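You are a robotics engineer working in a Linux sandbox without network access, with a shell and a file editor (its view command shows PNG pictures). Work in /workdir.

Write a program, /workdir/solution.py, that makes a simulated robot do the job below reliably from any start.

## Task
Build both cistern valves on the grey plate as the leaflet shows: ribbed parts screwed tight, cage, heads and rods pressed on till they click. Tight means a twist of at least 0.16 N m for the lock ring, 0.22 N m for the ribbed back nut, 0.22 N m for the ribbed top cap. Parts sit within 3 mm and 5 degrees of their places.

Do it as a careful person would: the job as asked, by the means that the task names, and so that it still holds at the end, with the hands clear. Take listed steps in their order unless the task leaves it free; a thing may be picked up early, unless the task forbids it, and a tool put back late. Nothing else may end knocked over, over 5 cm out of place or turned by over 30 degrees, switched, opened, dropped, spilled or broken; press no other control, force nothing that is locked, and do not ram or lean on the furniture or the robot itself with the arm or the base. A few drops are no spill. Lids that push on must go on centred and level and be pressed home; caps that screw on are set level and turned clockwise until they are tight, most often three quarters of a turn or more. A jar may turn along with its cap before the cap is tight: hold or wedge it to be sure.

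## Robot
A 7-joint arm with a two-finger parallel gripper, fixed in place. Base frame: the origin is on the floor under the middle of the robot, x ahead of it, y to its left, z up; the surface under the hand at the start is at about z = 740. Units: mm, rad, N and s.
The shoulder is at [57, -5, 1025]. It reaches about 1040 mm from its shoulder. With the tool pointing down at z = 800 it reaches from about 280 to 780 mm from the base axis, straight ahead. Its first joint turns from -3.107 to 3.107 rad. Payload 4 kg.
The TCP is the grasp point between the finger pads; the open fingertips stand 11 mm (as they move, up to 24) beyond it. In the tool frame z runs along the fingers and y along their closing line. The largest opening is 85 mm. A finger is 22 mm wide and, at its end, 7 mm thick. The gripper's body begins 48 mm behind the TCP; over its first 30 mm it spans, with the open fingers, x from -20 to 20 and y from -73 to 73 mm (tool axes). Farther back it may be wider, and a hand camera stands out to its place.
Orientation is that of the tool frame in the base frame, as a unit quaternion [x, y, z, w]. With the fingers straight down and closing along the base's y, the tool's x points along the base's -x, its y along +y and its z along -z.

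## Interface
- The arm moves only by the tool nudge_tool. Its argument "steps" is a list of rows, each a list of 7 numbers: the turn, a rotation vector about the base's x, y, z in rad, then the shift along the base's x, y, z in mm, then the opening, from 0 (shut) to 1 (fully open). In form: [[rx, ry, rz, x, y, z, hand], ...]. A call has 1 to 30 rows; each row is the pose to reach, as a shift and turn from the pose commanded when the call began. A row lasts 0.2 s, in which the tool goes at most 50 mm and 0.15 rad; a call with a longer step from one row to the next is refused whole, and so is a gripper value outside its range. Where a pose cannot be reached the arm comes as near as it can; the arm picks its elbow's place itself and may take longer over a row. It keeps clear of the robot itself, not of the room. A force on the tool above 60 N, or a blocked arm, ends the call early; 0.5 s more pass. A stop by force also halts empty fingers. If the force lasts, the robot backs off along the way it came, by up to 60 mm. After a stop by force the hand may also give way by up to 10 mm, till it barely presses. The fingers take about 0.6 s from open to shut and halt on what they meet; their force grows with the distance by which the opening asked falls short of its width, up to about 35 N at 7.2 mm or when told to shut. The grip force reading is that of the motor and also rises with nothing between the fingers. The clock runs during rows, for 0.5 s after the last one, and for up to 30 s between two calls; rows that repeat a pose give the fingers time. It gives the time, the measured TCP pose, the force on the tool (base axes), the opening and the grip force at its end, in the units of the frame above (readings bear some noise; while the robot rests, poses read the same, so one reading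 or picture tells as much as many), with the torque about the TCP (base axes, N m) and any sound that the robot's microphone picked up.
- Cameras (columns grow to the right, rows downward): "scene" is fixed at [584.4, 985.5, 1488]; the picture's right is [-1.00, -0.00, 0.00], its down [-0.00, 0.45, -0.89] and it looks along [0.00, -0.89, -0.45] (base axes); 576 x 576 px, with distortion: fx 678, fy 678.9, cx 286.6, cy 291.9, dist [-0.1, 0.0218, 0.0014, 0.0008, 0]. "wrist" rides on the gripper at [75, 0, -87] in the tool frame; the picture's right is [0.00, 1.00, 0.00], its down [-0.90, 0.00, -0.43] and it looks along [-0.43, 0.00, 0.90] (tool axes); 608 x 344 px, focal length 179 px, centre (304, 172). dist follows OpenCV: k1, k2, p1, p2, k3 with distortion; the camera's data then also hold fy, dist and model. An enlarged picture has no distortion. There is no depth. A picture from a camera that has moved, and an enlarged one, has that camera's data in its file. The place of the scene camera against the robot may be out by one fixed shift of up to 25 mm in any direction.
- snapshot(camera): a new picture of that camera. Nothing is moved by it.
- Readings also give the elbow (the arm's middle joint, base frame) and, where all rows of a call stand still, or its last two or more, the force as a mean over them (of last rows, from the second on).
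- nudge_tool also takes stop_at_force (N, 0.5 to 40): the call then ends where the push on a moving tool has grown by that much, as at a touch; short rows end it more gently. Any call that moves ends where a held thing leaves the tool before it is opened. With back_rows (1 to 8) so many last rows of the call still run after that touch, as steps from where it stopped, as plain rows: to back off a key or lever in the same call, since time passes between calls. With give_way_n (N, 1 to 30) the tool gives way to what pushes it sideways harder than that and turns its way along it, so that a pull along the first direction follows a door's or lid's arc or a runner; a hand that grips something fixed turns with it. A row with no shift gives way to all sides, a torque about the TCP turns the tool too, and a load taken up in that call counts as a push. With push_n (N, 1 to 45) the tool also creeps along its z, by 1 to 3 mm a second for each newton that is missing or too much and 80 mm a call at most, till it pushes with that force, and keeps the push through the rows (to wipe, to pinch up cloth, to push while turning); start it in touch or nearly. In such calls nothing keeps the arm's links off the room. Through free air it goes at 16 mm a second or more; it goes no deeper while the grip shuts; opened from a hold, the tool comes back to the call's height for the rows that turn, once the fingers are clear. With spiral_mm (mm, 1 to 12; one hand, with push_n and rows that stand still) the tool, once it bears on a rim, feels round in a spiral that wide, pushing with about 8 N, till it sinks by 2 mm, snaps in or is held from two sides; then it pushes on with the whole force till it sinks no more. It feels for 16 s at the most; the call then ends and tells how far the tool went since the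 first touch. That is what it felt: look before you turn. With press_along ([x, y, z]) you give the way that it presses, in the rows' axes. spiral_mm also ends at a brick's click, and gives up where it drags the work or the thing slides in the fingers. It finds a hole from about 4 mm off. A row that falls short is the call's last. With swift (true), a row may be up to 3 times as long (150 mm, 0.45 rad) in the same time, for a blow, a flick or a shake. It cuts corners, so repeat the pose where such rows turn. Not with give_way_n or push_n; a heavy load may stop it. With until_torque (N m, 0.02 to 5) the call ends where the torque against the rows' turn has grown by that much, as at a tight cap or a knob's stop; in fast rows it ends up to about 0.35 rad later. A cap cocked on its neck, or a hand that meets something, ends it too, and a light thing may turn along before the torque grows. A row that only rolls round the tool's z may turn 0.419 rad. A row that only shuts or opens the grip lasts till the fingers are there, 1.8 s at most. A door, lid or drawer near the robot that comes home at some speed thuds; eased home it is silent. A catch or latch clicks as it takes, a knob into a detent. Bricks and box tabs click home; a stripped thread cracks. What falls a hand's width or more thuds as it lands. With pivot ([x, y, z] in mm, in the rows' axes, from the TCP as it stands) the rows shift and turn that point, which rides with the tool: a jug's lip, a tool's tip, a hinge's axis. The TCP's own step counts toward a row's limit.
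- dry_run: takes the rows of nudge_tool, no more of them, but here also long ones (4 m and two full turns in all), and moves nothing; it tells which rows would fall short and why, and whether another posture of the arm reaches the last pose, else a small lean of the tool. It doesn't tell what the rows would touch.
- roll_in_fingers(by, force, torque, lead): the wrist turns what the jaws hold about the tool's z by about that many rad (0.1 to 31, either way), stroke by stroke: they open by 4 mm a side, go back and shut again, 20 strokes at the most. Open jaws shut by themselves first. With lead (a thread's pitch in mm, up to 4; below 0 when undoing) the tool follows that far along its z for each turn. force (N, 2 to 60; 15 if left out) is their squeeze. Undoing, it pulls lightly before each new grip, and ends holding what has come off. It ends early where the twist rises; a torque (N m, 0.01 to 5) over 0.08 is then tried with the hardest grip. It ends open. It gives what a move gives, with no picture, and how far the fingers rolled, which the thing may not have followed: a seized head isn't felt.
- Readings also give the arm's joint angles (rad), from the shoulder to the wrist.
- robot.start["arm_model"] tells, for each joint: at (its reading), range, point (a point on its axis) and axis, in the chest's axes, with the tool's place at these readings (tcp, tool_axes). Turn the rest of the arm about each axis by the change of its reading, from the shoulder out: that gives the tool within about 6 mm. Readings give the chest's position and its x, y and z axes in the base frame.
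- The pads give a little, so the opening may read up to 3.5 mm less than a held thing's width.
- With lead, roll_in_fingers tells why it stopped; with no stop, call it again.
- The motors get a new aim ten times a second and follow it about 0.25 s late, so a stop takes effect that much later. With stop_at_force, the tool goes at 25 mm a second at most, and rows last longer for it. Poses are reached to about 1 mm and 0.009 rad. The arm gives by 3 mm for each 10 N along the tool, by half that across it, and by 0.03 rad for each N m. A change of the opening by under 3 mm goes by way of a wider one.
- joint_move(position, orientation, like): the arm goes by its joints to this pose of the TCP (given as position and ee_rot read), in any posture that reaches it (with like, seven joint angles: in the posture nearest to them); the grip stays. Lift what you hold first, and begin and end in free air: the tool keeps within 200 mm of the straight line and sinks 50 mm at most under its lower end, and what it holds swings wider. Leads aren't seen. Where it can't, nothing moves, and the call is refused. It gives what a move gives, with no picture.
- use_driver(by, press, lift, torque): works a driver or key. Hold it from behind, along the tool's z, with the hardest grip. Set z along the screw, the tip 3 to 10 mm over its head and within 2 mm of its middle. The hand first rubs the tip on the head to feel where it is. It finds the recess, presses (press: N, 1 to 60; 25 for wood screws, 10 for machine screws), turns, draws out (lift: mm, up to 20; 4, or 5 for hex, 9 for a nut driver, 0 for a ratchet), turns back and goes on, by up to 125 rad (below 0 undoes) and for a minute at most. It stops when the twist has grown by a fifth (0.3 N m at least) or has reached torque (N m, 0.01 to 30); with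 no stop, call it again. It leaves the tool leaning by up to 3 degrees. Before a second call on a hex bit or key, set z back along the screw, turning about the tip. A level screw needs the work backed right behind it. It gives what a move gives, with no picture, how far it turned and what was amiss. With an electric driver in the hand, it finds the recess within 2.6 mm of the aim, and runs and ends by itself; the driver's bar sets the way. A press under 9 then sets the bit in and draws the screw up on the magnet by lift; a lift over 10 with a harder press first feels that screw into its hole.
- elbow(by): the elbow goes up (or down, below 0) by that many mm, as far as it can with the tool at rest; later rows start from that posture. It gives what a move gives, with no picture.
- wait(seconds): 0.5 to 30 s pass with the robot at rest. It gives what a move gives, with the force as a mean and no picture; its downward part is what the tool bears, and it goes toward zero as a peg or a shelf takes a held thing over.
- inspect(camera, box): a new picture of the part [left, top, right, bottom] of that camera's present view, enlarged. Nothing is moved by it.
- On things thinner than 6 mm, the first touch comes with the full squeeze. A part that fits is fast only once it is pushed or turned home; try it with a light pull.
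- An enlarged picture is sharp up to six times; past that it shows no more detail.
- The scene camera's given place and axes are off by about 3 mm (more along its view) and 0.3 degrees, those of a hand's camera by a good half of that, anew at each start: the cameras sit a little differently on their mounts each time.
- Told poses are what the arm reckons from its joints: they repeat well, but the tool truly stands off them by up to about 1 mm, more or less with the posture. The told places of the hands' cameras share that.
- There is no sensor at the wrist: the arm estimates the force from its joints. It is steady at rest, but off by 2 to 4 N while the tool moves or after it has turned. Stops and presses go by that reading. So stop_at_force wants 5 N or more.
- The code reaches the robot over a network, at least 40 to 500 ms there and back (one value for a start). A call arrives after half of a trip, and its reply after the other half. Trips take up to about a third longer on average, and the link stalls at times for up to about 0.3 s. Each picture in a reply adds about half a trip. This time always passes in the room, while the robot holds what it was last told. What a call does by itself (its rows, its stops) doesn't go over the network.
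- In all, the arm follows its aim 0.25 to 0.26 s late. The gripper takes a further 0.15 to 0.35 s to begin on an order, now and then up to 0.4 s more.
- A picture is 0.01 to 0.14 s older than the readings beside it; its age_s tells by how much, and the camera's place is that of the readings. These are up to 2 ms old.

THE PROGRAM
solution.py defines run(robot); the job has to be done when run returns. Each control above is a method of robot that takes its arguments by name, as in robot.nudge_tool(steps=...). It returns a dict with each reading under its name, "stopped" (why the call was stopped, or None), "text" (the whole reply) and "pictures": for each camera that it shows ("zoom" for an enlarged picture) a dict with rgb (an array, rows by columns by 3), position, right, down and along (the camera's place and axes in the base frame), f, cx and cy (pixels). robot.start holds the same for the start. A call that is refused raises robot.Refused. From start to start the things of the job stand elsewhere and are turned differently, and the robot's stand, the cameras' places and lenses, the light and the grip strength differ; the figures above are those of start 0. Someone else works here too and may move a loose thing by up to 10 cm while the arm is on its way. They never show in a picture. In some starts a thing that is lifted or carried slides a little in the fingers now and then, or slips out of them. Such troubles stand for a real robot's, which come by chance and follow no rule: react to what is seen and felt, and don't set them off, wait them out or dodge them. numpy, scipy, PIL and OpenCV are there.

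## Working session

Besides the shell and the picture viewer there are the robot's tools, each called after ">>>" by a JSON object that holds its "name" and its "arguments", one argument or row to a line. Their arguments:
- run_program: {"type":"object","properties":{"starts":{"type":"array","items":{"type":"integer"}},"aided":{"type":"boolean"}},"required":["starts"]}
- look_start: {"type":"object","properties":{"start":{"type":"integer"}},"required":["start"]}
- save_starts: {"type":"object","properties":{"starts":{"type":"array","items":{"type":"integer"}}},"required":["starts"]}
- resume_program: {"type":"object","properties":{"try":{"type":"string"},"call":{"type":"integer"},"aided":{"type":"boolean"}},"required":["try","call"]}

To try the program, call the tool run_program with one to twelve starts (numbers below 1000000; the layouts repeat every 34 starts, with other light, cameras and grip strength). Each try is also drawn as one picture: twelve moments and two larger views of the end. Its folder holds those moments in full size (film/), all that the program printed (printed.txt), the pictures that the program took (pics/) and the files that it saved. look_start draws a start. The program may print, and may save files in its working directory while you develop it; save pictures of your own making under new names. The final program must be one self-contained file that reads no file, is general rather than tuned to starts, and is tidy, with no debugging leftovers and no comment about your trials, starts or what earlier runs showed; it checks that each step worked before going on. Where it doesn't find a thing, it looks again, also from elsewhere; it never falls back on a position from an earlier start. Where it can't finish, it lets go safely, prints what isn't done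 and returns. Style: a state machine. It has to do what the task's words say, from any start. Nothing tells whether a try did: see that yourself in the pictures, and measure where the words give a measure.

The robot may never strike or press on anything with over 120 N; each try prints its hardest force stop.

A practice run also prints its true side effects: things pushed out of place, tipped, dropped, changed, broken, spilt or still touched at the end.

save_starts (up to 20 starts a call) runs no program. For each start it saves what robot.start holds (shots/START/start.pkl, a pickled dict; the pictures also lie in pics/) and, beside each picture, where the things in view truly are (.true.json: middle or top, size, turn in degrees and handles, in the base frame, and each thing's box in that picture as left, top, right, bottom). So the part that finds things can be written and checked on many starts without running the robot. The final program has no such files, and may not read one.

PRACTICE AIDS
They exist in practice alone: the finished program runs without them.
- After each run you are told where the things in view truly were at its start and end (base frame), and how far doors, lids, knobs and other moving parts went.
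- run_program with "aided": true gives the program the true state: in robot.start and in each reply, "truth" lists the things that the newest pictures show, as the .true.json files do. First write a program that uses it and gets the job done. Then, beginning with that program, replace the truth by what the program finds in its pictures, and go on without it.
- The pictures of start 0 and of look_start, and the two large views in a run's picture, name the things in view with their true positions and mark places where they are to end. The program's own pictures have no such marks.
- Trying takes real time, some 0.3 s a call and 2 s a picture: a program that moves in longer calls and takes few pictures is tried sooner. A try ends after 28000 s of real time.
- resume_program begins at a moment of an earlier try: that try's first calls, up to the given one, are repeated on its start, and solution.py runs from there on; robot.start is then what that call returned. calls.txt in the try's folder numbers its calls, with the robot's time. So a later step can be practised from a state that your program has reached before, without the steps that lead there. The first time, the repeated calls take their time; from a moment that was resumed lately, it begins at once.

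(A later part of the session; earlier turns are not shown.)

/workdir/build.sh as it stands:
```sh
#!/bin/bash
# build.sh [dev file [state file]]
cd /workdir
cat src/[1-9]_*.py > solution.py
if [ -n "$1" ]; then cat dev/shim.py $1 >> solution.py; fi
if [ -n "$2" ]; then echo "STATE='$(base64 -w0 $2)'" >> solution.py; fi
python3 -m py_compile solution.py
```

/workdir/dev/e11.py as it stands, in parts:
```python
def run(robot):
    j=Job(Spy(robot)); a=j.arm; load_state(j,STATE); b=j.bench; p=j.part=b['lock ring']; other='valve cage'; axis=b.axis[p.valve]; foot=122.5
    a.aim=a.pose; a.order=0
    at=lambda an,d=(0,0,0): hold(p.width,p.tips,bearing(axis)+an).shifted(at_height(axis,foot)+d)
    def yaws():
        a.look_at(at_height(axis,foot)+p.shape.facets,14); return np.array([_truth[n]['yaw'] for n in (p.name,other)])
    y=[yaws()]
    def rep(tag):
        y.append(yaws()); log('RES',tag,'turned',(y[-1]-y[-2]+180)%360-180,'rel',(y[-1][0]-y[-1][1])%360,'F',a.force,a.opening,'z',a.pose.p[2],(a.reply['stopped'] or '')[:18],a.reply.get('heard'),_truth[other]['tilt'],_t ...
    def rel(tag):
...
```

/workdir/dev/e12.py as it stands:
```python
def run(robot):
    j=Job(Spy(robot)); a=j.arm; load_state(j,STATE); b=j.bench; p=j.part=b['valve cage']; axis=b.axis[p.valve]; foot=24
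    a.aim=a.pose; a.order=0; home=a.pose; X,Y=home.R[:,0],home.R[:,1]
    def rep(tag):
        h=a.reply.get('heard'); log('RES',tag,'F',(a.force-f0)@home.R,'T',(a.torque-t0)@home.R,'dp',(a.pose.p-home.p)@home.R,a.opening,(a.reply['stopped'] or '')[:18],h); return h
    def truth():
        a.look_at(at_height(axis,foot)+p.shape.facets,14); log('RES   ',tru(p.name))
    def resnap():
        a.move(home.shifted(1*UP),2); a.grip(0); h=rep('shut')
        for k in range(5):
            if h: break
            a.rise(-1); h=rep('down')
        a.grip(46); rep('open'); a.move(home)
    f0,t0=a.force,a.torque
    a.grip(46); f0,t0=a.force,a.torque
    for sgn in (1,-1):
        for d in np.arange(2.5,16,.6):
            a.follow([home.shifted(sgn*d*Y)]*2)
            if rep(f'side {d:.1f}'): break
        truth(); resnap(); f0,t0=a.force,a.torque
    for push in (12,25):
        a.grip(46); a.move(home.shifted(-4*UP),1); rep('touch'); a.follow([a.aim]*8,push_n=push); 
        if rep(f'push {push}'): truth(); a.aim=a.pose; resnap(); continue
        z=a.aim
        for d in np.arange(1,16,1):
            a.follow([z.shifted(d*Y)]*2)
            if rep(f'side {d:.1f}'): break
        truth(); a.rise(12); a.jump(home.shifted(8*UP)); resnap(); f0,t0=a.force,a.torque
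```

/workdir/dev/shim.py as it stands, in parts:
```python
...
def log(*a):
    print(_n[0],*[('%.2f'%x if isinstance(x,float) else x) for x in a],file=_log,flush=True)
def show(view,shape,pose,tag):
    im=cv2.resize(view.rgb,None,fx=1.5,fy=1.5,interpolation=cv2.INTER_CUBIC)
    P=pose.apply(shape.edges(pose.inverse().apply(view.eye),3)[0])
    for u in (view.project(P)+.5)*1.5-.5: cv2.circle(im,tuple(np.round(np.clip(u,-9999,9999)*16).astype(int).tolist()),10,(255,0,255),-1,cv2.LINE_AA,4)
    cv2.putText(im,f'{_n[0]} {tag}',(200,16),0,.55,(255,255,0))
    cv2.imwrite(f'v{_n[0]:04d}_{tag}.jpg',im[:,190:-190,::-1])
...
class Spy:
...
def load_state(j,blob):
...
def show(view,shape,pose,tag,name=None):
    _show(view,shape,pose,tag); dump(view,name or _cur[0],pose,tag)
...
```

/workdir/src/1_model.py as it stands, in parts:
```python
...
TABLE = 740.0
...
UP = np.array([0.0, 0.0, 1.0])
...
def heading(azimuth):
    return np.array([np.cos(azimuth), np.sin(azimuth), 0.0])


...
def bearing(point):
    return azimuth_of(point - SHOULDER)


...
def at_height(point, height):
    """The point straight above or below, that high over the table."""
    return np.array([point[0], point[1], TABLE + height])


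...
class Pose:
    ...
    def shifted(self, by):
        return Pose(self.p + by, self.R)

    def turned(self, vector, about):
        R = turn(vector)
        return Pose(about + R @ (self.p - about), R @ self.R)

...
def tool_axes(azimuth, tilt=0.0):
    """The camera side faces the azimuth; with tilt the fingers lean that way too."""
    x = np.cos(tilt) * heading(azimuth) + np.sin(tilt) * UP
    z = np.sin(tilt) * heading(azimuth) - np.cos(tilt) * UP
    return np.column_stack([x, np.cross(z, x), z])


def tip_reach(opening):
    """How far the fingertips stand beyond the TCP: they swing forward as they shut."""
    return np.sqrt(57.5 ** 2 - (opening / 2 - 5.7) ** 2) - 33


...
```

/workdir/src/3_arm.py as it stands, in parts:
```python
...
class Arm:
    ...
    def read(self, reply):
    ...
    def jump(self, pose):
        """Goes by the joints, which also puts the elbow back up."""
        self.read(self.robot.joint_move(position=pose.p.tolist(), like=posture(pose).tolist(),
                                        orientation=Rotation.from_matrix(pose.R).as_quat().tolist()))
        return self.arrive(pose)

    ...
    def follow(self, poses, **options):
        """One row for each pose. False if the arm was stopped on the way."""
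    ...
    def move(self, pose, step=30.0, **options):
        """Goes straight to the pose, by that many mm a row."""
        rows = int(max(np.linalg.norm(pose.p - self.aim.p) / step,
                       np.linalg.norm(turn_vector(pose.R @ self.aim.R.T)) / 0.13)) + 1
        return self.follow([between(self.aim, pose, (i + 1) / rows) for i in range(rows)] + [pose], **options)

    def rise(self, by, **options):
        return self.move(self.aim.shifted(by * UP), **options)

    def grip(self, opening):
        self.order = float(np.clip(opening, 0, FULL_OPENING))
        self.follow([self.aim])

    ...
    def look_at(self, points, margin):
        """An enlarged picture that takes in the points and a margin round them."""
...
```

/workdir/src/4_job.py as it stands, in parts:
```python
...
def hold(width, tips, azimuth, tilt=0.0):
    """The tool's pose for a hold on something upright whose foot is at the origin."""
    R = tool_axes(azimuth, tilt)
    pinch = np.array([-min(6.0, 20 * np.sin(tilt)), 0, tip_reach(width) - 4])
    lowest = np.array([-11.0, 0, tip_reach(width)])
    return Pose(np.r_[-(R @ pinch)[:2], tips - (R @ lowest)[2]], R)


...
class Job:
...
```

```bash
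cd /workdir
cat > dev/e13.py <<'E'
def run(robot):
    j=Job(Spy(robot)); a=j.arm; load_state(j,STATE); b=j.bench; p=j.part=b['lock ring']; other='valve cage'; axis=b.axis[p.valve]
    a.aim=a.pose; a.order=0
    def yaws():
        a.look_at(at_height(axis,122)+p.shape.facets,14); return np.array([_truth[n]['yaw'] for n in (p.name,other)])
    y=[yaws()]; foot=_truth[p.name]['foot_top_z'][0]-740
    def rep(tag,look=True):
        h=a.reply.get('heard')
        y.append(yaws() if look else y[-1]); log('RES',tag,'turned',(y[-1]-y[-2])%-360,'rel',(y[-1][0]-y[-1][1])%360,'F',a.force,'T',a.torque,a.opening,'p',a.pose.p-at_height(axis,tip_reach(36)),(a.reply['stopped'] or '')[:18],h,_truth[other]['tilt'],_truth[p.name]['foot_top_z'][0]-740); return h
    a.rise(131.5-foot,step=4); rep('low'); a.grip(60); rep('drop')
    at=lambda an,h: Pose(at_height(axis,h+tip_reach(36)),tool_axes(bearing(axis)+an))
    a.rise(25); a.grip(36); top=148.3
    a.move(at(2.4,top+5)); a.jump(at(2.4,top+5))
    def stroke(push,a0,a1,step):
        nonlocal top
        a.move(at(a0,top+1),2)
        a.follow([at(a0,top+1)]*5+[at(x,top+1) for x in np.linspace(a0,a1,int((a0-a1)/step)+2)]+[at(a1,top+1)],push_n=push); rep(f'stroke {push}')
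        top=a.pose.p[2]-TABLE-tip_reach(36); t=a.torque
        a.rise(8+push*.6,step=3); rep('lift',False); a.aim=Pose(np.r_[a.aim.p[:2],a.pose.p[2]],a.aim.R); h=a.aim.p[2]-TABLE-tip_reach(36)
        return h
    def back(a1,a0,h): a.follow([at(x,h) for x in np.linspace(a1,a0,int(abs(a0-a1)/.38)+2)]+[at(a0,h)]*2)
    for k in range(4):
        h=stroke(12,2.4,-2.4,.25); back(-2.4,2.4 if k<3 else .5,h)
    for f in (12,16,20,25,30,20):
        h=stroke(f,.5,-.5,.1); back(-.5,.5,h)
E
./build.sh dev/e13.py runs/010_start74/state0036.gz
```

```text
(no output)
```

>>> {"name": "resume_program", "arguments": {
  "try": "010_start74",
  "call": 48,
  "aided": true
}}

```text
start 74: the program ran to its end; ended at 256 s after 61 calls; force stops 0; side effects: cv ring is still touched; picture: runs/021_start74/film.png
truly, at the start (base frame, mm): flush seal middle [739.0, -167.0, 747.0], turned -125.0 degrees; overflow pipe middle [672.0, -351.0, 807.0], turned 99.0 degrees; weight ring middle [431.0, -180.0, 746.0], turned -45.0 degrees; yellow float middle [462.0, -250.0, 758.0], turned -168.0 degrees; rubber washer middle [289.0, -399.0, 744.0], turned 148.0 degrees; blue float middle [199.0, -672.0, 764.0], turned 131.0 degrees; inlet filter middle [142.0, -433.0, 758.0], turned -177.0 degrees; diaphragm plug middle [350.0, -304.0, 751.0], turned 51.0 degrees; valve cage middle [562.0, -178.0, 796.0], turned -151.0 degrees; lock ring middle [759.0, 29.0, 749.0], turned 72.0 degrees; rod head middle [599.0, 28.0, 758.0], turned 44.0 degrees; green push rod middle [292.0, -257.0, 768.0], turned 76.0 degrees; orange push rod middle [325.0, -447.0, 768.0], turned -92.0 degrees; ribbed back nut middle [563.0, -434.0, 748.0], turned -166.0 degrees; inlet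 head middle [384.0, -460.0, 764.0], turned 157.0 degrees; ribbed top cap middle [300.0, -570.0, 748.0], turned -35.0 degrees
truly, at the end (base frame, mm): flush seal middle [739.0, -167.0, 747.0], turned -125.0 degrees; overflow pipe middle [672.0, -351.0, 807.0], turned 99.0 degrees; weight ring middle [431.0, -180.0, 746.0], turned -45.0 degrees; yellow float middle [462.0, -250.0, 758.0], turned -168.0 degrees; rubber washer middle [289.0, -399.0, 744.0], turned 148.0 degrees; blue float middle [199.0, -672.0, 764.0], turned 131.0 degrees; inlet filter middle [142.0, -433.0, 758.0], turned -177.0 degrees; diaphragm plug middle [350.0, -304.0, 751.0], turned 51.0 degrees; valve cage middle [566.0, -283.0, 820.0], turned -79.0 degrees; lock ring middle [566.0, -283.0, 870.0], turned 122.0 degrees; rod head middle [599.0, 28.0, 758.0], turned 44.0 degrees; green push rod middle [292.0, -257.0, 768.0], turned 76.0 degrees; orange push rod middle [325.0, -447.0, 768.0], turned -92.0 degrees; ribbed back nut middle [563.0, -434.0, 748.0], turned -166.0 degrees; inlet head middle [384.0, -460.0, 764.0], turned 157.0 degrees; ribbed top cap middle [300.0, -570.0, 748.0], turned -35.0 degrees
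```

```bash
cd /workdir && grep -h "RES\|heard" $(ls -d runs/* | tail -1)/log.txt | sed 's/  */ /g' | cut -c1-190
```

```text
41 RES low turned [-0. -0.] rel 200.00 F [-0.2 1.1 -0.5] T [-0.15 -0.04 0.01] 51.30 p [ -0.39 -0.02 131.73] None 0 131.00
43 RES drop turned [-0. -0.] rel 200.00 F [-0.23 0.91 -0.58] T [-0.06 -0.12 -0.03] 60.50 p [ -0.39 -0.12 132.13] None 0 129.00
49 > nudge {'push_n': 12, 'n': 27, 'last': [0.0, 0.0, 1.48, 0.0, 0.0, 0.0, 0.42]} [565.2, -283.5, 908.5] F [2.1, 5.1, 11.6] T [-0.33, 0.47, 0.32] w 37.30 q3,6,7 [0.99, 1.38, -1.92] t 131.10 
50 RES stroke 12 turned [-271. -1.] rel 290.00 F [ 2.1 5.1 11.6] T [-0.33 0.47 0.32] 37.30 p [ 0.41 -0.42 145.33] pop 0 127.00
51 RES lift turned [-0. -0.] rel 290.00 F [ 3.9 3.5 -1.3] T [-0.48 0.51 0.29] 36.30 p [ -0.29 -0.02 151.53] None 0 127.00
55 RES stroke 12 turned [-274. -0.] rel 16.00 F [ 0.6 2.1 12.1] T [-0.07 0.61 0.27] 37.30 p [ 0.61 -0.62 143.03] None 0 125.00
56 RES lift turned [-0. -0.] rel 16.00 F [ 2. 2.2 -2.5] T [-0.23 0.29 0.24] 36.10 p [ 0.31 -0.12 148.53] None 0 125.00
60 RES stroke 12 turned [-274. -0.] rel 102.00 F [0.4 2.7 9.8] T [-0.24 0.38 0.29] 36.80 p [ 0.31 -1.12 140.83] None 0 122.00
61 RES lift turned [-0. -0.] rel 102.00 F [ 2.9 2.4 -2.4] T [-0.2 0.49 0.21] 36.10 p [ 0.21 0.28 146.63] None 0 122.00
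65 RES stroke 12 turned [-264. -12.] rel 210.00 F [-2.9 2.5 12.8] T [-0.16 0.54 0.42] 37.30 p [ -0.79 -1.62 138.73] None 0 120.00
66 RES lift turned [-0. -0.] rel 210.00 F [ 2.5 2.9 -1.9] T [-0.33 0.31 0.26] 36.10 p [ 0.11 0.38 144.43] None 0 120.00
70 RES stroke 12 turned [-50. -50.] rel 210.00 F [-0.8 0.1 11.6] T [0.08 0.08 0.16] 36.80 p [ 1.11 -0.52 138.43] None 0 120.00
71 RES lift turned [-0. -0.] rel 210.00 F [-0.1 0.1 -1.9] T [ 0.04 -0.01 -0.06] 36.10 p [ 0.11 0.38 144.83] None 0 120.00
75 RES stroke 16 turned [-50. -48.] rel 208.00 F [-1.8 0.6 16.3] T [-0.13 0.12 0.2 ] 37.50 p [ 1.51 -0.42 138.13] None 0 120.00
76 RES lift turned [-0. -0.] rel 208.00 F [-0.6 0. -0.7] T [ 0.05 -0.09 0.08] 36.10 p [ -0.09 0.58 139.03] stopped in row 6: None 0 120.00
80 RES stroke 20 turned [-48. -40.] rel 200.00 F [-0.5 1.8 18.7] T [-0.35 0.51 0.17] 38.00 p [ 1.01 -1.62 137.83] None 0 120.00
81 RES lift turned [-0. -0.] rel 200.00 F [ 0.5 2.4 -1.5] T [-0.28 0.02 -0.13] 36.10 p [ -0.39 0.58 138.93] stopped in row 7: None 0 120.00
85 RES stroke 25 turned [-48. -49.] rel 201.00 F [-3.2 -0.2 25.4] T [-0.27 0.25 0.17] 38.90 p [ 1.31 -2.22 137.53] None 0 120.00
86 RES lift turned [-0. -0.] rel 201.00 F [ 0. -1. -0.5] T [ 0.08 -0.05 0.03] 36.10 p [ 0.01 0.08 140.23] stopped in row 9: None 0 120.00
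90 RES stroke 30 turned [-43. -43.] rel 201.00 F [-2.5 -1.9 28.8] T [-0.1 0.43 0.22] 40.00 p [ 1.31 -2.52 137.03] None 0 120.00
91 RES lift turned [-0. -0.] rel 201.00 F [ 1.1 0.2 -0.5] T [-0.01 0.04 0.01] 36.30 p [ -0.59 -0.32 141.73] stopped in row 10: None 0 121.00
95 RES stroke 20 turned [-39. -39.] rel 201.00 F [-1.2 -1.1 20.1] T [-0.04 0.17 0.19] 39.60 p [ 1.01 -2.22 136.53] None 0 120.00
96 RES lift turned [-0. -0.] rel 201.00 F [-0.4 1.5 -0.4] T [-0.2 -0.08 -0.02] 36.10 p [ -0.69 -0.02 138.63] stopped in row 7: None 0 120.00
```

```bash
cd /workdir && wc -l runs/021_start74/calls.txt; head -3 runs/021_start74/calls.txt; tmp/L 021 64 68 | cut -c1-200;  grep -h "stopped in" runs/021_start74/log.txt | head -1 | cut -c150-400; grep -n " 19[0-9]\.[0-9] s\| 18[0-9]\.[0-9] s" runs/021_start74/calls.txt
```

```text
109 runs/021_start74/calls.txt
1 0.1 s snapshot
2 1.4 s wait
3 2.3 s nudge_tool
64   > nudge {push_n:12,n:27,last:[0,0,1.48,0,0,0,0.42]} [564.0,-284.7,901.9] F [-2.9,2.5,12.8] T [-0.16,0.54,0.42] w 37.30 q3,6,7 [0.04,1.17,-2.37] t 187.90  
65 RES stroke 12 turned [-264.  -12.] rel 210.00 F [-2.9  2.5 12.8] T [-0.16  0.54  0.42] 37.30 p [ -0.79  -1.62 138.73]  None 0 120.00
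66   > nudge {n:7,last:[0,0,0,0,0,15.2,0.42]} [564.9,-282.7,907.6] F [2.5,2.9,-1.9] T [-0.33,0.31,0.26] w 36.10 q3,6,7 [0.04,1.19,-2.38] t 190.30  
66 RES lift turned [-0. -0.] rel 210.00 F [ 2.5  2.9 -1.9] T [-0.33  0.31  0.26] 36.10 p [  0.11   0.38 144.43]  None 0 120.00
67   > nudge {n:11,last:[0,0,2.9,0,0,0,0.42]} [564.4,-282.7,907.5] F [-0.34,0.92,0.65] T [-0.1,-0.04,-0.04] w 36.10 q3,6,7 [-1.32,1.54,-0.11] t 194.00  
68   > nudge {n:4,last:[0,0,0,0,0,-4.7,0.42]} [564.6,-282.7,901.8] F [-0.4,0.4,1.1] T [0.06,-0.08,-0.08] w 36.10 q3,6,7 [-1.31,1.52,-0.12] t 195.50  
[-1.12, 1.43, -1.04] t 212.30 stopped in row 6: the held thing left the tool; the commanded pose is now the measured one 
76:76 187.9 s nudge_tool
77:77 188.1 s inspect
78:78 190.3 s nudge_tool
79:79 194.0 s nudge_tool
80:80 195.5 s nudge_tool
81:81 199.8 s nudge_tool
82:82 199.9 s inspect
```

```bash
cd /workdir
cat > dev/e14.py <<'E'
def run(robot):
    j=Job(Spy(robot)); a=j.arm; load_state(j,STATE); b=j.bench; p=j.part=b['lock ring']; other='valve cage'; axis=b.axis[p.valve]
    a.aim=a.pose; a.order=36
    def yaws():
        a.look_at(at_height(axis,122)+p.shape.facets,14); return np.array([_truth[n]['yaw'] for n in (p.name,other)])
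    y=[yaws()]
    def rep(tag,look=True):
        h=a.reply.get('heard')
        y.append(yaws() if look else y[-1]); log('RES',tag,'turned',(y[-1]-y[-2])%-360,'rel',(y[-1][0]-y[-1][1])%360,'F',a.force,'T',a.torque,a.opening,'p',a.pose.p-at_height(axis,tip_reach(36)),(a.reply['stopped'] or '')[:18],h,_truth[other]['tilt'],a.joints[2]); return h
    at=lambda an,h: Pose(at_height(axis,h+tip_reach(36)),tool_axes(bearing(axis)+an))
    def elbow(): a.read(a.robot.elbow(by=200)); rep('elbow',False)
    def back(a1,a0,h): a.follow([at(x,h) for x in np.linspace(a1,a0,int(abs(a0-a1)/.38)+2)]+[at(a0,h)]*2)
    top=138.7
    elbow(); a.jump(at(.4,top+7)); rep('jump',False)
    def resnap():
        a.grip(70); a.move(hold(60,3,bearing(axis)+.4).shifted(at_height(axis,103)),5); a.grip(0); h=rep('shut',False)
        for k in range(4):
            if h: break
            a.rise(-1); h=rep('down',False)
        a.grip(70); rep('open',False); a.move(at(.4,top+7),5); a.grip(36); rep('up',False)
    def stroke(push,a0,a1,step):
        a.move(at(a0,top+1),2)
        a.follow([at(a0,top+1)]*5,push_n=push); h=rep(f'press {push}',False)
        a.follow([at(x,top+1) for x in np.linspace(a0,a1,int((a0-a1)/step)+2)]+[at(a1,top+1)],push_n=push); h=rep(f'stroke {push}') or h
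        a.rise(8+push*.9,step=3); h=rep('lift',False) or h
        a.aim=Pose(np.r_[a.aim.p[:2],a.pose.p[2]],a.aim.R); a.move(at(a1,top+7)); elbow(); a.jump(at(a0,top+7))
        return h
    resnap()
    for f in (8,12,12,16,16,20,20,25,30):
        if stroke(f,.4,-.4,.1): resnap()
E
./build.sh dev/e14.py runs/010_start74/state0036.gz
```

```text
(no output)
```

>>> {"name": "resume_program", "arguments": {
  "try": "021_start74",
  "call": 78,
  "aided": true
}}

```text
start 74: the program ran to its end; ended at 454 s after 147 calls; force stops 0; side effects: none; picture: runs/022_start74/film.png
truly, at the start (base frame, mm): flush seal middle [739.0, -167.0, 747.0], turned -125.0 degrees; overflow pipe middle [672.0, -351.0, 807.0], turned 99.0 degrees; weight ring middle [431.0, -180.0, 746.0], turned -45.0 degrees; yellow float middle [462.0, -250.0, 758.0], turned -168.0 degrees; rubber washer middle [289.0, -399.0, 744.0], turned 148.0 degrees; blue float middle [199.0, -672.0, 764.0], turned 131.0 degrees; inlet filter middle [142.0, -433.0, 758.0], turned -177.0 degrees; diaphragm plug middle [350.0, -304.0, 751.0], turned 51.0 degrees; valve cage middle [562.0, -178.0, 796.0], turned -151.0 degrees; lock ring middle [759.0, 29.0, 749.0], turned 72.0 degrees; rod head middle [599.0, 28.0, 758.0], turned 44.0 degrees; green push rod middle [292.0, -257.0, 768.0], turned 76.0 degrees; orange push rod middle [325.0, -447.0, 768.0], turned -92.0 degrees; ribbed back nut middle [563.0, -434.0, 748.0], turned -166.0 degrees; inlet head middle [384.0, -460.0, 764.0], turned 157.0 degrees; ribbed top cap middle [300.0, -570.0, 748.0], turned -35.0 degrees
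truly, at the end (base frame, mm): flush seal middle [739.0, -167.0, 747.0], turned -125.0 degrees; overflow pipe middle [672.0, -351.0, 807.0], turned 99.0 degrees; weight ring middle [431.0, -180.0, 746.0], turned -45.0 degrees; yellow float middle [462.0, -250.0, 758.0], turned -168.0 degrees; rubber washer middle [289.0, -399.0, 744.0], turned 148.0 degrees; blue float middle [199.0, -672.0, 764.0], turned 131.0 degrees; inlet filter middle [142.0, -433.0, 758.0], turned -177.0 degrees; diaphragm plug middle [350.0, -304.0, 751.0], turned 51.0 degrees; valve cage middle [566.0, -283.0, 820.0], turned -117.0 degrees; lock ring middle [566.0, -283.0, 870.0], turned 84.0 degrees; rod head middle [599.0, 28.0, 758.0], turned 44.0 degrees; green push rod middle [292.0, -257.0, 768.0], turned 76.0 degrees; orange push rod middle [325.0, -447.0, 768.0], turned -92.0 degrees; ribbed back nut middle [563.0, -434.0, 748.0], turned -166.0 degrees; inlet head middle [384.0, -460.0, 764.0], turned 157.0 degrees; ribbed top cap middle [300.0, -570.0, 748.0], turned -35.0 degrees
```

```bash
cd /workdir && grep -h "RES" $(ls -d runs/* | tail -1)/log.txt | sed 's/  */ /g;s/turned .-0. -0.. //' | cut -c1-190
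```

```text
40 RES elbow rel 211.00 F [ 2.7 2.7 -2. ] T [-0.31 0.33 0.31] 36.10 p [ 0.31 0.38 144.13] None 0 0.04
41 RES jump rel 211.00 F [-0.9 0.2 -0.7] T [ 0.02 -0.13 -0.09] 36.10 p [ -0.29 0.48 145.43] None 0 -0.01
44 RES shut rel 211.00 F [-0.15 -0.03 -0.03] T [ 0.03 -0.13 -0.07] 57.50 p [ -0.09 -0.32 101.93] snap 0 -0.01
45 RES open rel 211.00 F [-0.08 0.04 -0.16] T [-0.03 -0.1 -0.07] 69.90 p [ -0.09 -0.32 101.93] None 0 -0.01
47 RES up rel 211.00 F [-0.34 0.26 -0.47] T [-0.08 -0.09 0.11] 36.10 p [ 0.11 -0.12 145.73] None 0 -0.01
49 RES press 8 rel 211.00 F [-1.2 -0.08 6.39] T [ 0.17 -0.03 -0.01] 36.10 p [ 0.41 -0.82 138.73] None 0 -0.01
51 RES stroke 8 turned [-31. -31.] rel 211.00 F [-1.4 3.3 8.2] T [-0.2 0.08 0.01] 36.10 p [ 0.41 -0.12 138.63] pop 0 0.19
52 RES lift rel 211.00 F [-0.8 2.3 -1.2] T [-0.28 -0.15 -0.08] 36.10 p [ 0.01 0.58 149.03] None 0 0.19
54 RES elbow rel 211.00 F [ 0.6 1.8 -1. ] T [-0.16 0.12 -0.06] 36.10 p [ -0.19 0.38 145.63] None 0 0.19
58 RES shut rel 211.00 F [-0.91 0.3 0.43] T [ 0.13 -0.16 0.04] 57.50 p [ -0.39 -0.22 102.43] snap 0 0.00
59 RES open rel 211.00 F [-0.89 0.06 0.17] T [ 0.12 -0.17 0. ] 69.90 p [ -0.29 -0.22 102.43] None 0 0.00
61 RES up rel 211.00 F [-0.77 0.23 -1. ] T [ 0.02 -0.08 -0.1 ] 36.10 p [ -0.09 -0.12 145.93] None 0 0.00
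63 RES press 12 rel 211.00 F [-2.31 1.22 10.08] T [ 0.1 -0.04 -0.05] 36.30 p [ 0.31 -0.52 138.63] pop 0 0.00
65 RES stroke 12 turned [-39. -38.] rel 210.00 F [ 0.4 0.5 12.1] T [-0.1 0.19 0.12] 36.30 p [ 0.81 -1.82 138.83] None 0 0.20
66 RES lift rel 210.00 F [-1.3 0.4 -0.8] T [-0.02 -0.15 0. ] 36.10 p [ 0.11 -0.22 148.33] None 0 0.20
68 RES elbow rel 210.00 F [-0.9 0.9 -0.9] T [-0.06 -0.14 -0.02] 36.10 p [ 0.11 -0.02 145.83] None 0 0.20
72 RES shut rel 210.00 F [-0.44 1.19 0.51] T [-0.07 0.01 0. ] 59.10 p [ 0.11 -0.12 101.93] snap 0 0.01
73 RES open rel 210.00 F [-0.53 1.02 0.28] T [ 0. -0.01 0. ] 69.90 p [ 0.11 -0.12 101.93] None 0 0.01
75 RES up rel 210.00 F [-0.53 0.08 -0.34] T [ 0.04 -0.05 -0.08] 36.10 p [ -0.09 0.28 145.93] None 0 0.01
77 RES press 12 rel 210.00 F [-2.74 1.23 9.82] T [ 0.14 0.04 -0.04] 36.80 p [ 0.21 -0.32 138.53] pop 0 0.01
79 RES stroke 12 turned [-36. -35.] rel 209.00 F [-2. 0.2 12.1] T [-0.05 0.17 0.1 ] 36.80 p [ 1.11 -1.32 138.63] None 0 0.21
80 RES lift rel 209.00 F [ 0.6 1.5 -1.6] T [-0.16 0.1 -0.11] 36.10 p [ -0.09 0.28 147.33] None 0 0.21
82 RES elbow rel 209.00 F [-0.1 1.4 -1. ] T [-0.14 0.09 0.01] 36.10 p [ 0.31 0.28 146.03] None 0 0.21
86 RES shut rel 209.00 F [0.4 0.95 0.34] T [-0.05 0.11 0. ] 59.60 p [ -0.19 -0.12 102.03] None 0 0.01
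87 RES down rel 209.00 F [0.3 0.9 2.1] T [-0.11 0.1 0. ] 59.60 p [ -0.09 -0.12 101.93] None 0 0.01
88 RES down rel 209.00 F [-0.7 0.9 2.4] T [-0.04 -0.13 -0.1 ] 59.60 p [ -0.59 -0.12 100.93] snap 0 0.01
89 RES open rel 209.00 F [0.09 1.05 0.28] T [-0.17 -0.04 0.01] 70.40 p [-0.39 0.18 99.83] None 0 0.01
91 RES up rel 209.00 F [-0.34 0.5 -0.63] T [ 0.03 -0.07 -0.13] 36.30 p [ -0.19 0.08 145.73] None 0 0.01
93 RES press 16 rel 209.00 F [-2.39 2.23 13.54] T [ 0.06 0.18 -0.08] 36.80 p [ 0.11 -0.32 138.53] pop 0 0.01
95 RES stroke 16 turned [-37. -36.] rel 208.00 F [-1.3 1.1 15.7] T [-0.26 0.19 0.11] 37.30 p [ 1.61 -1.92 138.33] None 0 0.21
96 RES lift rel 208.00 F [ 0. 1.1 -1.6] T [-0.05 -0.07 -0.03] 36.10 p [ -0.19 0.28 149.43] None 0 0.21
98 RES elbow rel 208.00 F [-0.7 0.9 0.1] T [-0.17 -0.06 0.06] 36.10 p [ -0.29 0.18 145.23] None 0 0.21
102 RES shut rel 208.00 F [-0.12 -0.2 -0.13] T [-0.01 0.01 -0.04] 59.10 p [ 0.11 -0.02 101.73] None 0 0.02
103 RES down rel 208.00 F [-0.1 0.2 1.9] T [-0.02 0.14 -0.1 ] 59.10 p [ 0.21 0.08 101.73] None 0 0.02
104 RES down rel 208.00 F [-1.5 0.1 4. ] T [ 0.07 0.12 -0.01] 59.10 p [ -0.39 -0.22 101.73] snap 0 0.02
105 RES open rel 208.00 F [ 0.5 -0.23 0.26] T [ 0.06 0.1 -0.03] 69.90 p [ -0.69 -0.22 101.83] None 0 0.02
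107 RES up rel 208.00 F [-0.37 0.49 -0.93] T [ 0.03 -0.07 -0.09] 36.10 p [ -0.29 0.08 145.73] None 0 0.02
109 RES press 16 rel 208.00 F [-3.95 1.95 12.18] T [ 0.18 -0.01 0.03] 37.30 p [ 0.41 -0.72 138.53] pop 0 0.02
111 RES stroke 16 turned [-38. -37.] rel 207.00 F [-2.2 0.4 15.2] T [-0.1 0.06 0.15] 37.50 p [ 0.91 -2.22 138.43] None 0 0.22
112 RES lift rel 207.00 F [-0.4 1.6 -1.7] T [-0.26 -0.08 -0.03] 36.10 p [ -0.19 -0.02 149.03] None 0 0.22
114 RES elbow rel 207.00 F [-0.9 1.3 -0.4] T [-0.14 -0.05 -0.08] 36.10 p [ -0.09 0.08 145.83] None 0 0.22
118 RES shut rel 207.00 F [-1.13 -0.3 -0.14] T [ 0.12 -0.2 -0.03] 58.00 p [ 0.01 0.58 102.13] None 0 0.03
119 RES down rel 207.00 F [-1.5 -0.7 2.2] T [ 0.19 -0.18 0. ] 58.00 p [ 0.01 0.38 102.03] None 0 0.02
120 RES down rel 207.00 F [-1.8 -0.7 4.3] T [ 0.23 -0.22 0.02] 58.00 p [ 0.21 -0.12 102.33] snap 0 0.02
121 RES open rel 207.00 F [-1.51 -0.6 0.48] T [ 0.13 -0.3 -0.06] 69.90 p [ 0.21 -0.12 102.23] None 0 0.02
123 RES up rel 207.00 F [-0.79 0.3 -1.63] T [ 0.01 -0.1 -0.11] 36.10 p [ -0.29 -0.02 145.73] None 0 0.03
125 RES press 20 rel 207.00 F [-3.89 2.25 14.29] T [ 0.01 -0.13 0.04] 37.30 p [ 0.51 -0.72 138.33] pop 0 0.02
127 RES stroke 20 turned [-39. -37.] rel 205.00 F [-2.9 -0.2 19.2] T [0.07 0.05 0.15] 38.40 p [ 1.81 -2.02 138.03] None 0 0.23
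128 RES lift rel 205.00 F [-0.5 0.2 -1.9] T [ 0.08 -0.07 0.04] 36.10 p [ 0.11 0.08 139.33] stopped in row 7: None 0 0.23
130 RES elbow rel 205.00 F [ 0.4 1. -0.6] T [-0.12 0.1 0.08] 36.10 p [ -0.09 0.18 145.43] None 0 0.23
134 RES shut rel 205.00 F [-2.95 1.04 -0.17] T [ 0. -0.28 0.06] 58.40 p [ -0.69 -0.22 102.23] snap 0 0.00
135 RES open rel 205.00 F [-2.4 0.62 -0.16] T [ 0.07 -0.3 0. ] 70.40 p [ -0.09 -0.02 101.63] None 0 0.00
137 RES up rel 205.00 F [-0.51 0.67 -1.2 ] T [-0.02 -0.12 -0.09] 36.30 p [ 0.01 0.18 145.93] None 0 0.00
139 RES press 20 rel 205.00 F [-3.64 4.38 16.11] T [-0.18 0.12 -0.05] 36.80 p [ 0.21 -0.02 138.23] pop 0 0.00
141 RES stroke 20 turned [-38. -34.] rel 201.00 F [-1.9 1.2 19.3] T [-0.15 0.23 0.22] 36.80 p [ 1.51 -1.42 138.43] None 0 0.20
142 RES lift rel 201.00 F [-0.1 1.6 -1.2] T [-0.26 0. 0.03] 36.30 p [ -0.69 -2.22 139.83] stopped in row 6: None 0 0.21
144 RES elbow rel 201.00 F [-0.8 0.5 -0.2] T [ 0.01 -0.12 -0.02] 36.30 p [ 0.41 -0.32 145.53] None 0 0.21
148 RES shut rel 201.00 F [-0.35 -0.6 -0.55] T [ 0.15 0.08 -0.03] 59.10 p [ -0.49 -0.22 102.03] snap 0 0.01
149 RES open rel 201.00 F [ 0.21 -0.55 -0.85] T [ 0.13 0.13 -0.06] 69.90 p [ -0.49 -0.22 102.03] None 0 0.01
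151 RES up rel 201.00 F [0. 1.4 0.12] T [-0.15 -0.06 -0.01] 36.10 p [ -0.09 -0.02 145.83] None 0 0.01
153 RES press 25 rel 201.00 F [-3.66 3.67 17.3 ] T [-0.04 0.27 -0.04] 38.00 p [ 0.41 -0.82 138.23] pop 0 0.01
155 RES stroke 25 turned [-34. -34.] rel 201.00 F [-3.1 0.4 25.2] T [0.03 0.27 0.25] 39.10 p [ 1.51 -3.12 137.63] None 0 0.21
156 RES lift rel 201.00 F [ 0. 1. -0.8] T [-0.03 -0.09 0.11] 36.10 p [ -0.79 0.48 142.93] stopped in row 11: None 0 0.21
158 RES elbow rel 201.00 F [ 0.2 0.1 -0.8] T [0.04 0.09 0.07] 36.10 p [ -0.49 -0.52 145.83] None 0 0.21
162 RES shut rel 201.00 F [-0.87 1.03 0.24] T [-0.04 -0.11 -0.09] 59.60 p [ -0.09 0.08 101.73] None 0 0.02
163 RES down rel 201.00 F [-1.2 1. 2.1] T [-0.02 -0.16 -0.04] 59.60 p [ -0.09 0.08 101.53] None 0 0.02
164 RES down rel 201.00 F [-1.5 1. 2.6] T [-0.1 -0.22 -0.05] 59.60 p [ -0.59 -0.12 100.73] snap 0 0.02
165 RES open rel 201.00 F [-0.96 0.75 -0.11] T [-0.11 -0.09 -0.07] 70.40 p [-0.19 0.08 99.43] None 0 0.02
167 RES up rel 201.00 F [-1.12 0.12 -1.18] T [ 0.01 -0.17 -0.06] 35.60 p [ 0.31 0.08 145.73] None 0 0.02
169 RES press 30 rel 201.00 F [-5.18 2.76 19.52] T [0.27 0.26 0.09] 37.50 p [ -0.09 -0.62 138.13] pop 0 0.02
171 RES stroke 30 turned [-20. -19.] rel 200.00 F [-3.1 -3.7 27.3] T [-0.22 0.07 0.27] 40.50 p [ 2.31 -6.92 136.73] None 0 0.22
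172 RES lift rel 200.00 F [ 0.2 -0.5 0.4] T [ 0.14 -0.08 -0.07] 35.60 p [ 0.51 -1.22 140.43] stopped in row 10: None 2 0.23
174 RES elbow rel 200.00 F [-0.2 -0.6 -1.4] T [ 0.12 -0.04 0.03] 35.60 p [ -0.09 0.28 145.73] None 0 0.23
178 RES shut rel 200.00 F [-0.85 1.32 -0.06] T [-0.12 -0.15 0.05] 58.90 p [ 0.41 0.38 102.13] None 0 0.00
179 RES down rel 200.00 F [-0.9 1.2 1.9] T [-0.08 -0.17 0.07] 58.90 p [ 0.51 0.28 101.93] None 0 0.00
180 RES down rel 200.00 F [-0.5 0. 1.8] T [-0.06 -0.13 -0.04] 58.90 p [ 0.41 -0.32 100.83] snap 0 0.00
181 RES open rel 200.00 F [-0.69 0.68 -0.11] T [-0.1 -0.17 -0.07] 69.90 p [ 0.01 0.28 99.93] None 0 0.00
183 RES up rel 200.00 F [-1.22 1.09 -1.71] T [-0.12 -0.17 -0.11] 36.10 p [ -0.29 0.08 146.03] None 0 0.00
```

```bash
cd /workdir
cat dev/e5.py | tail -16; grep -h RES runs/013_start40/log.txt runs/014_start40/log.txt | sed 's/  */ /g' | cut -c1-170; grep -h "truth \[" runs/010_start40/log.txt | sed "s/'//g" | cut -c1-100
```

```text
    def rel(tag):
        rep(tag); t=a.torque.copy(); f=a.force.copy(); c=_truth[p.name]['centre']; a.grip(64); log('RES    held T',t-a.torque,'F',f-a.force,c,a.pose.p,a.reply.get('heard')); a.aim=a.pose
    def reset():
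        a.grip(64); a.move(at(-1)) if abs(wrap(azimuth_of(a.aim.R[:,0])-bearing(axis)))>2 else 0; a.move(at(1)); a.follow([at(1.0)]*2); a.grip(0)
    for st in (.41,1.2):
        reset(); t0=a.reply['time_s']
        try: a.follow([at(1-st),at(1-2*st),at(1-2*st)],swift=True); log('RES time',a.reply['time_s']-t0)
        except robot.Refused as e: log('RES',e)
        rel(f'swift {st}')
    for tl in (.05,.1):
        reset(); ax=heading(bearing(axis)+.7); piv=at_height(axis,128)
        T=lambda an: at(an).turned(tl*ax,piv)
        a.follow([T(1)]*3+[T(x) for x in np.linspace(1,.4,8)]+[T(.4)]*2,until_torque=.42); rel(f'tilt {tl}')
    for f in (10,16,22):
        reset(); d=heading(bearing(axis)+0.7+np.pi/2)
        a.follow([at(1)]*6+[at(x) for x in np.linspace(1,.4,8)]+[at(.4)]*2,push_n=f,press_along=d.tolist(),until_torque=.42); a.aim=a.pose; rel(f'sidepush {f}')
78 RES time 1.40
79 RES swift 0.41 turned [-47. -47.] rel 215.00 F [-1. 0.2 -1.2] grip 36.30 46.80 z 916.20 None 0 118.00
80 RES held T [0.05 0.09 0.02] F [-0.36 1.2 0.89] [492.0, -357.0, 901.0] [ 490.7 -357.6 916.3] None
84 RES row 1 steps farther than a row can; nothing moved
85 RES swift 1.2 turned [0. 0.] rel 215.00 F [ 0.44 -2.04 -2.21] grip 35.80 48.00 z 916.10 None 0 117.00
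86 RES held T [-0.01 -0.02 -0.01] F [ 0.01 -0.16 0.14] [492.0, -357.0, 901.0] [ 491.3 -357.4 916. ] None
92 RES tilt 0.05 turned [-34. -35.] rel 216.00 F [-0.57 0.15 0.57] grip 35.60 48.00 z 916.90 None 3 116.00
93 RES held T [-0.21 -0.05 0.03] F [-0.29 -0.02 0.02] [491.0, -359.0, 901.0] [ 490.5 -359.4 916.9] None
99 RES tilt 0.1 turned [-34. -31.] rel 213.00 F [0.56 1.66 0.17] grip 35.70 48.00 z 916.30 None 5 115.00
100 RES held T [-0.18 -0.02 0.07] F [-0.57 1.02 0.15] [491.0, -360.0, 901.0] [ 490.9 -362.5 915.3] None
106 RES sidepush 10 turned [-36. -35.] rel 212.00 F [ 1.5 -9.76 -1.08] grip 35.50 47.20 z 917.80 None 3 116.00
107 RES held T [-0.41 0.01 0.1 ] F [ 0.5 -8.49 -0.18] [490.0, -355.0, 901.0] [ 490.5 -355.1 917.8] None
113 RES sidepush 16 turned [-35. -35.] rel 212.00 F [ 5.4 -15.72 -0.87] grip 35.40 47.20 z 917.90 None 5 116.00
114 RES held T [-0.54 -0.06 0.2 ] F [ 4.16 -14.02 -0.07] [490.0, -354.0, 902.0] [ 492.7 -353.2 917.9] None
120 RES sidepush 22 turned [-12. -9.] rel 209.00 F [ 0.9 -2.3 -1.1] grip 35.50 46.80 z 918.40 stopped in row 11: None 5 116.00
121 RES held T [ 0.15 -0.02 -0.04] F [ 0.36 -0.64 0.55] [491.0, -354.0, 902.0] [ 491.6 -352.2 918.3] None
79 RES sidepush 8 turned [-34. -35.] rel 216.00 F [-0.99 -7.95 -2.69] grip 36.10 46.80 z 916.60 None 2 117.00
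80 RES held T [-0.27 0.01 0.06] F [ 0.32 -5.65 0.1 ] [490.0, -356.0, 901.0] [ 489.9 -355.5 916.5] None
81 RES free turned [0. 0.] rel 216.00 F [-1.31 -2.3 -2.79] grip 0.10 64.00 z 916.50 None 2 117.00
87 RES sidepush 12 turned [-35. -34.] rel 215.00 F [ 2.86 -11.94 -2.71] grip 35.30 47.20 z 917.30 None 4 117.00
88 RES held T [-0.51 -0.2 0.1 ] F [ 3.46 -9.09 -0.35] [491.0, -354.0, 901.0] [ 492.5 -354.8 917.2] None
89 RES free turned [0. 0.] rel 215.00 F [-0.6 -2.85 -2.36] grip 0.10 64.00 z 917.20 None 3 117.00
95 RES sidepush 16 turned [-29. -28.] rel 214.00 F [ 5.03 -16.45 -0.89] grip 32.80 47.20 z 918.10 None 5 116.00
96 RES held T [-0.59 -0.03 -0.03] F [ 4.78 -13.91 0.06] [491.0, -354.0, 902.0] [ 491.2 -353. 918.1] None
97 RES free turned [0. 0.] rel 214.00 F [ 0.25 -2.54 -0.95] grip 0.10 64.00 z 918.10 None 3 117.00
103 RES sidepush 20 turned [-29. -29.] rel 214.00 F [ 6.04 -19.82 -1.43] grip 34.30 47.20 z 917.70 None 5 117.00
104 RES held T [-0.54 -0.04 0.12] F [ 5.33 -16.75 0.46] [491.0, -354.0, 902.0] [ 491. -353.2 917.8] None
105 RES free turned [-1. 0.] rel 213.00 F [ 0.71 -3.07 -1.89] grip 0.10 64.00 z 917.80 None 2 118.00
111 RES sidepush 20 turned [-29. -29.] rel 213.00 F [ 6.56 -20.19 -0.12] grip 35.40 47.20 z 917.10 None 5 116.00
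112 RES held T [-0.67 -0.06 0.17] F [ 5.59 -18.22 2.73] [491.0, -354.0, 902.0] [ 491.4 -353.9 917.1] None
113 RES free turned [0. 1.] rel 212.00 F [ 0.97 -1.97 -2.85] grip 0.00 64.00 z 917.10 None 2 117.00
119 RES sidepush 24 turned [-29. -28.] rel 211.00 F [ 5.36 -24.15 -0.9 ] grip 35.90 47.20 z 916.40 None 6 115.00
120 RES held T [-0.9 -0.07 0.13] F [ 5.72 -20.72 0.27] [491.0, -353.0, 901.0] [ 489.8 -352.1 916.6] None
121 RES free turned [0. 1.] rel 210.00 F [-0.36 -3.43 -1.17] grip 0.10 64.40 z 916.60 None 2 117.00
127 RES sidepush 24 turned [-30. -27.] rel 207.00 F [ 3.97 -23.54 -0.34] grip 35.20 47.60 z 916.60 None 6 115.00
128 RES held T [-0.56 -0.16 0.02] F [ 3.9 -20.38 2.3 ] [491.0, -353.0, 901.0] [ 490.7 -353.2 916.7] None
129 RES free turned [-1. -1.] rel 207.00 F [ 0.07 -3.16 -2.64] grip 0.10 64.40 z 916.70 None 3 116.00
135 RES sidepush 28 turned [-29. -29.] rel 207.00 F [ 5.63 -26.5 0.13] grip 35.50 47.20 z 917.60 None 6 116.00
136 RES held T [-0.64 -0.27 0.15] F [ 6. -24.05 2.31] [491.0, -353.0, 901.0] [ 491.5 -353.8 917.8] None
137 RES free turned [-1. 0.] rel 206.00 F [-0.37 -2.45 -2.18] grip 0.00 64.00 z 917.80 None 3 117.00
143 RES sidepush 32 turned [-29. -30.] rel 207.00 F [ 5.83 -32.33 2.37] grip 35.40 47.20 z 916.90 None 6 115.00
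144 RES held T [-0.39 -0.06 -0.08] F [ 1.97 -4.4 0.8 ] [492.0, -353.0, 901.0] [ 489.2 -342.4 913.5] None
145 RES free turned [-2. -2.] rel 207.00 F [ 3.86 -27.93 1.57] grip 9.00 66.70 z 913.50 None 5 116.00
151 RES sidepush 38 turned [18. 21.] rel 204.00 F [ 5.53 -35.83 -1.5 ] grip 32.40 47.60 z 918.50 stopped in row 21: None 7 115.00
152 RES held T [-0.03 -0.05 -0.02] F [ 5.79 -33.13 0.13] [492.0, -352.0, 901.0] [ 503.4 -355.2 918.8] None
153 RES free turned [0. 0.] rel 204.00 F [-0.26 -2.7 -1.63] grip 0.20 64.00 z 918.80 None 3 117.00
159 RES level turned [0. 0.] rel 204.00 F [-2.74 -2.96 11.96] grip 35.40 48.00 z 916.10 None 3 116.00
160 RES held T [-0.14 0.02 0.03] F [-1.88 0.06 13.69] [492.0, -355.0, 900.0] [ 491. -355.5 916.1] None
161 RES free turned [0. 0.] rel 204.00 F [-0.86 -3.02 -1.73] grip 0.10 64.00 z 916.10 None 3 116.00
69 truth [(ribbed top cap, 159.0, 37.0), (inlet head, 117.0, 174.0)]
73 truth [(ribbed top cap, 158.0, -169.0), (inlet head, 117.0, 172.0)]
82 truth [(ribbed top cap, 156.0, -63.0), (inlet head, 117.0, 171.0)]
84 truth [(ribbed top cap, 156.0, -132.0), (inlet head, 117.0, 170.0)]
94 truth [(ribbed top cap, 153.0, -116.0), (inlet head, 117.0, 167.0)]
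104 truth [(ribbed top cap, 152.0, -79.0), (inlet head, 117.0, 61.0)]
105 truth [(ribbed top cap, 152.0, -79.0), (inlet head, 117.0, 61.0)]
115 truth [(ribbed top cap, 152.0, -61.0), (inlet head, 117.0, 81.0)]
125 truth [(ribbed top cap, 152.0, -45.0), (inlet head, 117.0, 98.0)]
135 truth [(ribbed top cap, 152.0, -28.0), (inlet head, 117.0, 116.0)]
145 truth [(ribbed top cap, 152.0, -11.0), (inlet head, 117.0, 133.0)]
155 truth [(ribbed top cap, 152.0, 5.0), (inlet head, 117.0, 150.0)]
```

```bash
cd /workdir && cat > dev/e15.py <<'E'
def run(robot):
    j=Job(Spy(robot)); a=j.arm; load_state(j,STATE); b=j.bench; p=j.part=b['ribbed top cap']; other='inlet head'; axis=b.axis[p.valve]; foot=152
    a.aim=a.pose; a.order=0
    def yaws(tag=None):
        v=a.look_at(at_height(axis,135)+p.shape.facets,25)
        if tag: show(v,p.shape,Pose(at_height(axis,152)),tag)
        return np.array([_truth[n]['yaw'] for n in (p.name,other)])
    y=[yaws()]
    def rep(tag,pic=None):
        h=a.reply.get('heard')
        y.append(yaws(pic)); log('RES',tag,'turned',(y[-1]-y[-2]+180)%360-180,'rel',(y[-1][0]-y[-1][1])%360,'F',a.force@a.pose.R,'T',a.torque,a.opening,'dp',(a.pose.p-g.p)@g.R,(a.reply['stopped'] or '')[:40],h,_truth[other]['tilt'],_truth[p.name]['centre'])
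    al=0.55; u=heading(bearing(axis)); c=np.cos(al)*u+np.sin(al)*UP; f=np.sin(al)*u-np.cos(al)*UP; d=np.cross(u,UP)
    B=at_height(axis,126)-14*u; A=at_height(axis,168.5)+24*u; w=(A-B)@c
    g=Pose(B+c*w/2-f*tip_reach(w),np.column_stack([np.cross(c,f),c,f])); pre=g.shifted(-50*f)
    a.grip(66); a.rise(120); a.jump(pre.shifted(60*UP)); a.jump(pre)
    for force,ang in ((15,0),(22,0),(22,.15),(30,0),(30,.15),(36,.15)):
        a.move(g,6); rep('there'); a.grip(0); rep('shut','shut')
        a.follow([g]*6+[g.turned(-x*UP,B) for x in np.linspace(0,ang,8)]+[g.turned(-ang*UP,B)],push_n=force,press_along=d.tolist()); rep(f'push {force} {ang}','push')
        a.follow([a.aim]*8,push_n=1,press_along=d.tolist()); rep('eased'); a.aim=a.pose
        a.grip(68); rep('open'); a.aim=a.pose; a.move(pre,10); a.jump(pre)
E
./build.sh dev/e15.py runs/010_start40/state0069.gz
```

```text
(no output)
```

>>> {"name": "resume_program", "arguments": {
  "try": "010_start40",
  "call": 155,
  "aided": true
}}

```text
start 40: the program ran to its end; ended at 431 s after 79 calls; force stops 0; side effects: none; picture: runs/023_start40/film.png
truly, at the start (base frame, mm): flush seal middle [739.0, -167.0, 747.0], turned -125.0 degrees; overflow pipe middle [672.0, -351.0, 807.0], turned 99.0 degrees; weight ring middle [431.0, -180.0, 746.0], turned -45.0 degrees; yellow float middle [462.0, -250.0, 758.0], turned -168.0 degrees; rubber washer middle [289.0, -399.0, 744.0], turned 148.0 degrees; blue float middle [199.0, -672.0, 764.0], turned 131.0 degrees; inlet filter middle [142.0, -433.0, 758.0], turned -177.0 degrees; diaphragm plug middle [350.0, -304.0, 751.0], turned 51.0 degrees; valve cage middle [562.0, -177.0, 796.0], turned -151.0 degrees; lock ring middle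 [759.0, 30.0, 749.0], turned 72.0 degrees; rod head middle [599.0, 28.0, 758.0], turned 44.0 degrees; green push rod middle [292.0, -257.0, 768.0], turned 76.0 degrees; orange push rod middle [325.0, -447.0, 768.0], turned -92.0 degrees; ribbed back nut middle [563.0, -434.0, 748.0], turned -166.0 degrees; inlet head middle [384.0, -460.0, 764.0], turned 157.0 degrees; ribbed top cap middle [300.0, -570.0, 748.0], turned -35.0 degrees
truly, at the end (base frame, mm): flush seal middle [739.0, -167.0, 747.0], turned -125.0 degrees; overflow pipe middle [672.0, -351.0, 807.0], turned 99.0 degrees; weight ring middle [431.0, -180.0, 746.0], turned -45.0 degrees; yellow float middle [462.0, -250.0, 758.0], turned -168.0 degrees; rubber washer middle [289.0, -399.0, 744.0], turned 148.0 degrees; blue float middle [199.0, -672.0, 764.0], turned 131.0 degrees; inlet filter middle [142.0, -433.0, 758.0], turned -177.0 degrees; diaphragm plug middle [491.0, -359.0, 907.0], turned 37.0 degrees; valve cage middle [562.0, -177.0, 796.0], turned -151.0 degrees; lock ring middle [759.0, 30.0, 749.0], turned 72.0 degrees; rod head middle [599.0, 28.0, 758.0], turned 44.0 degrees; green push rod middle [292.0, -257.0, 768.0], turned 76.0 degrees; orange push rod middle [325.0, -447.0, 768.0], turned -92.0 degrees; ribbed back nut middle [563.0, -434.0, 748.0], turned -166.0 degrees; inlet head middle [491.0, -358.0, 882.0], turned 156.0 degrees; ribbed top cap middle [491.0, -359.0, 901.0], turned 7.0 degrees
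```

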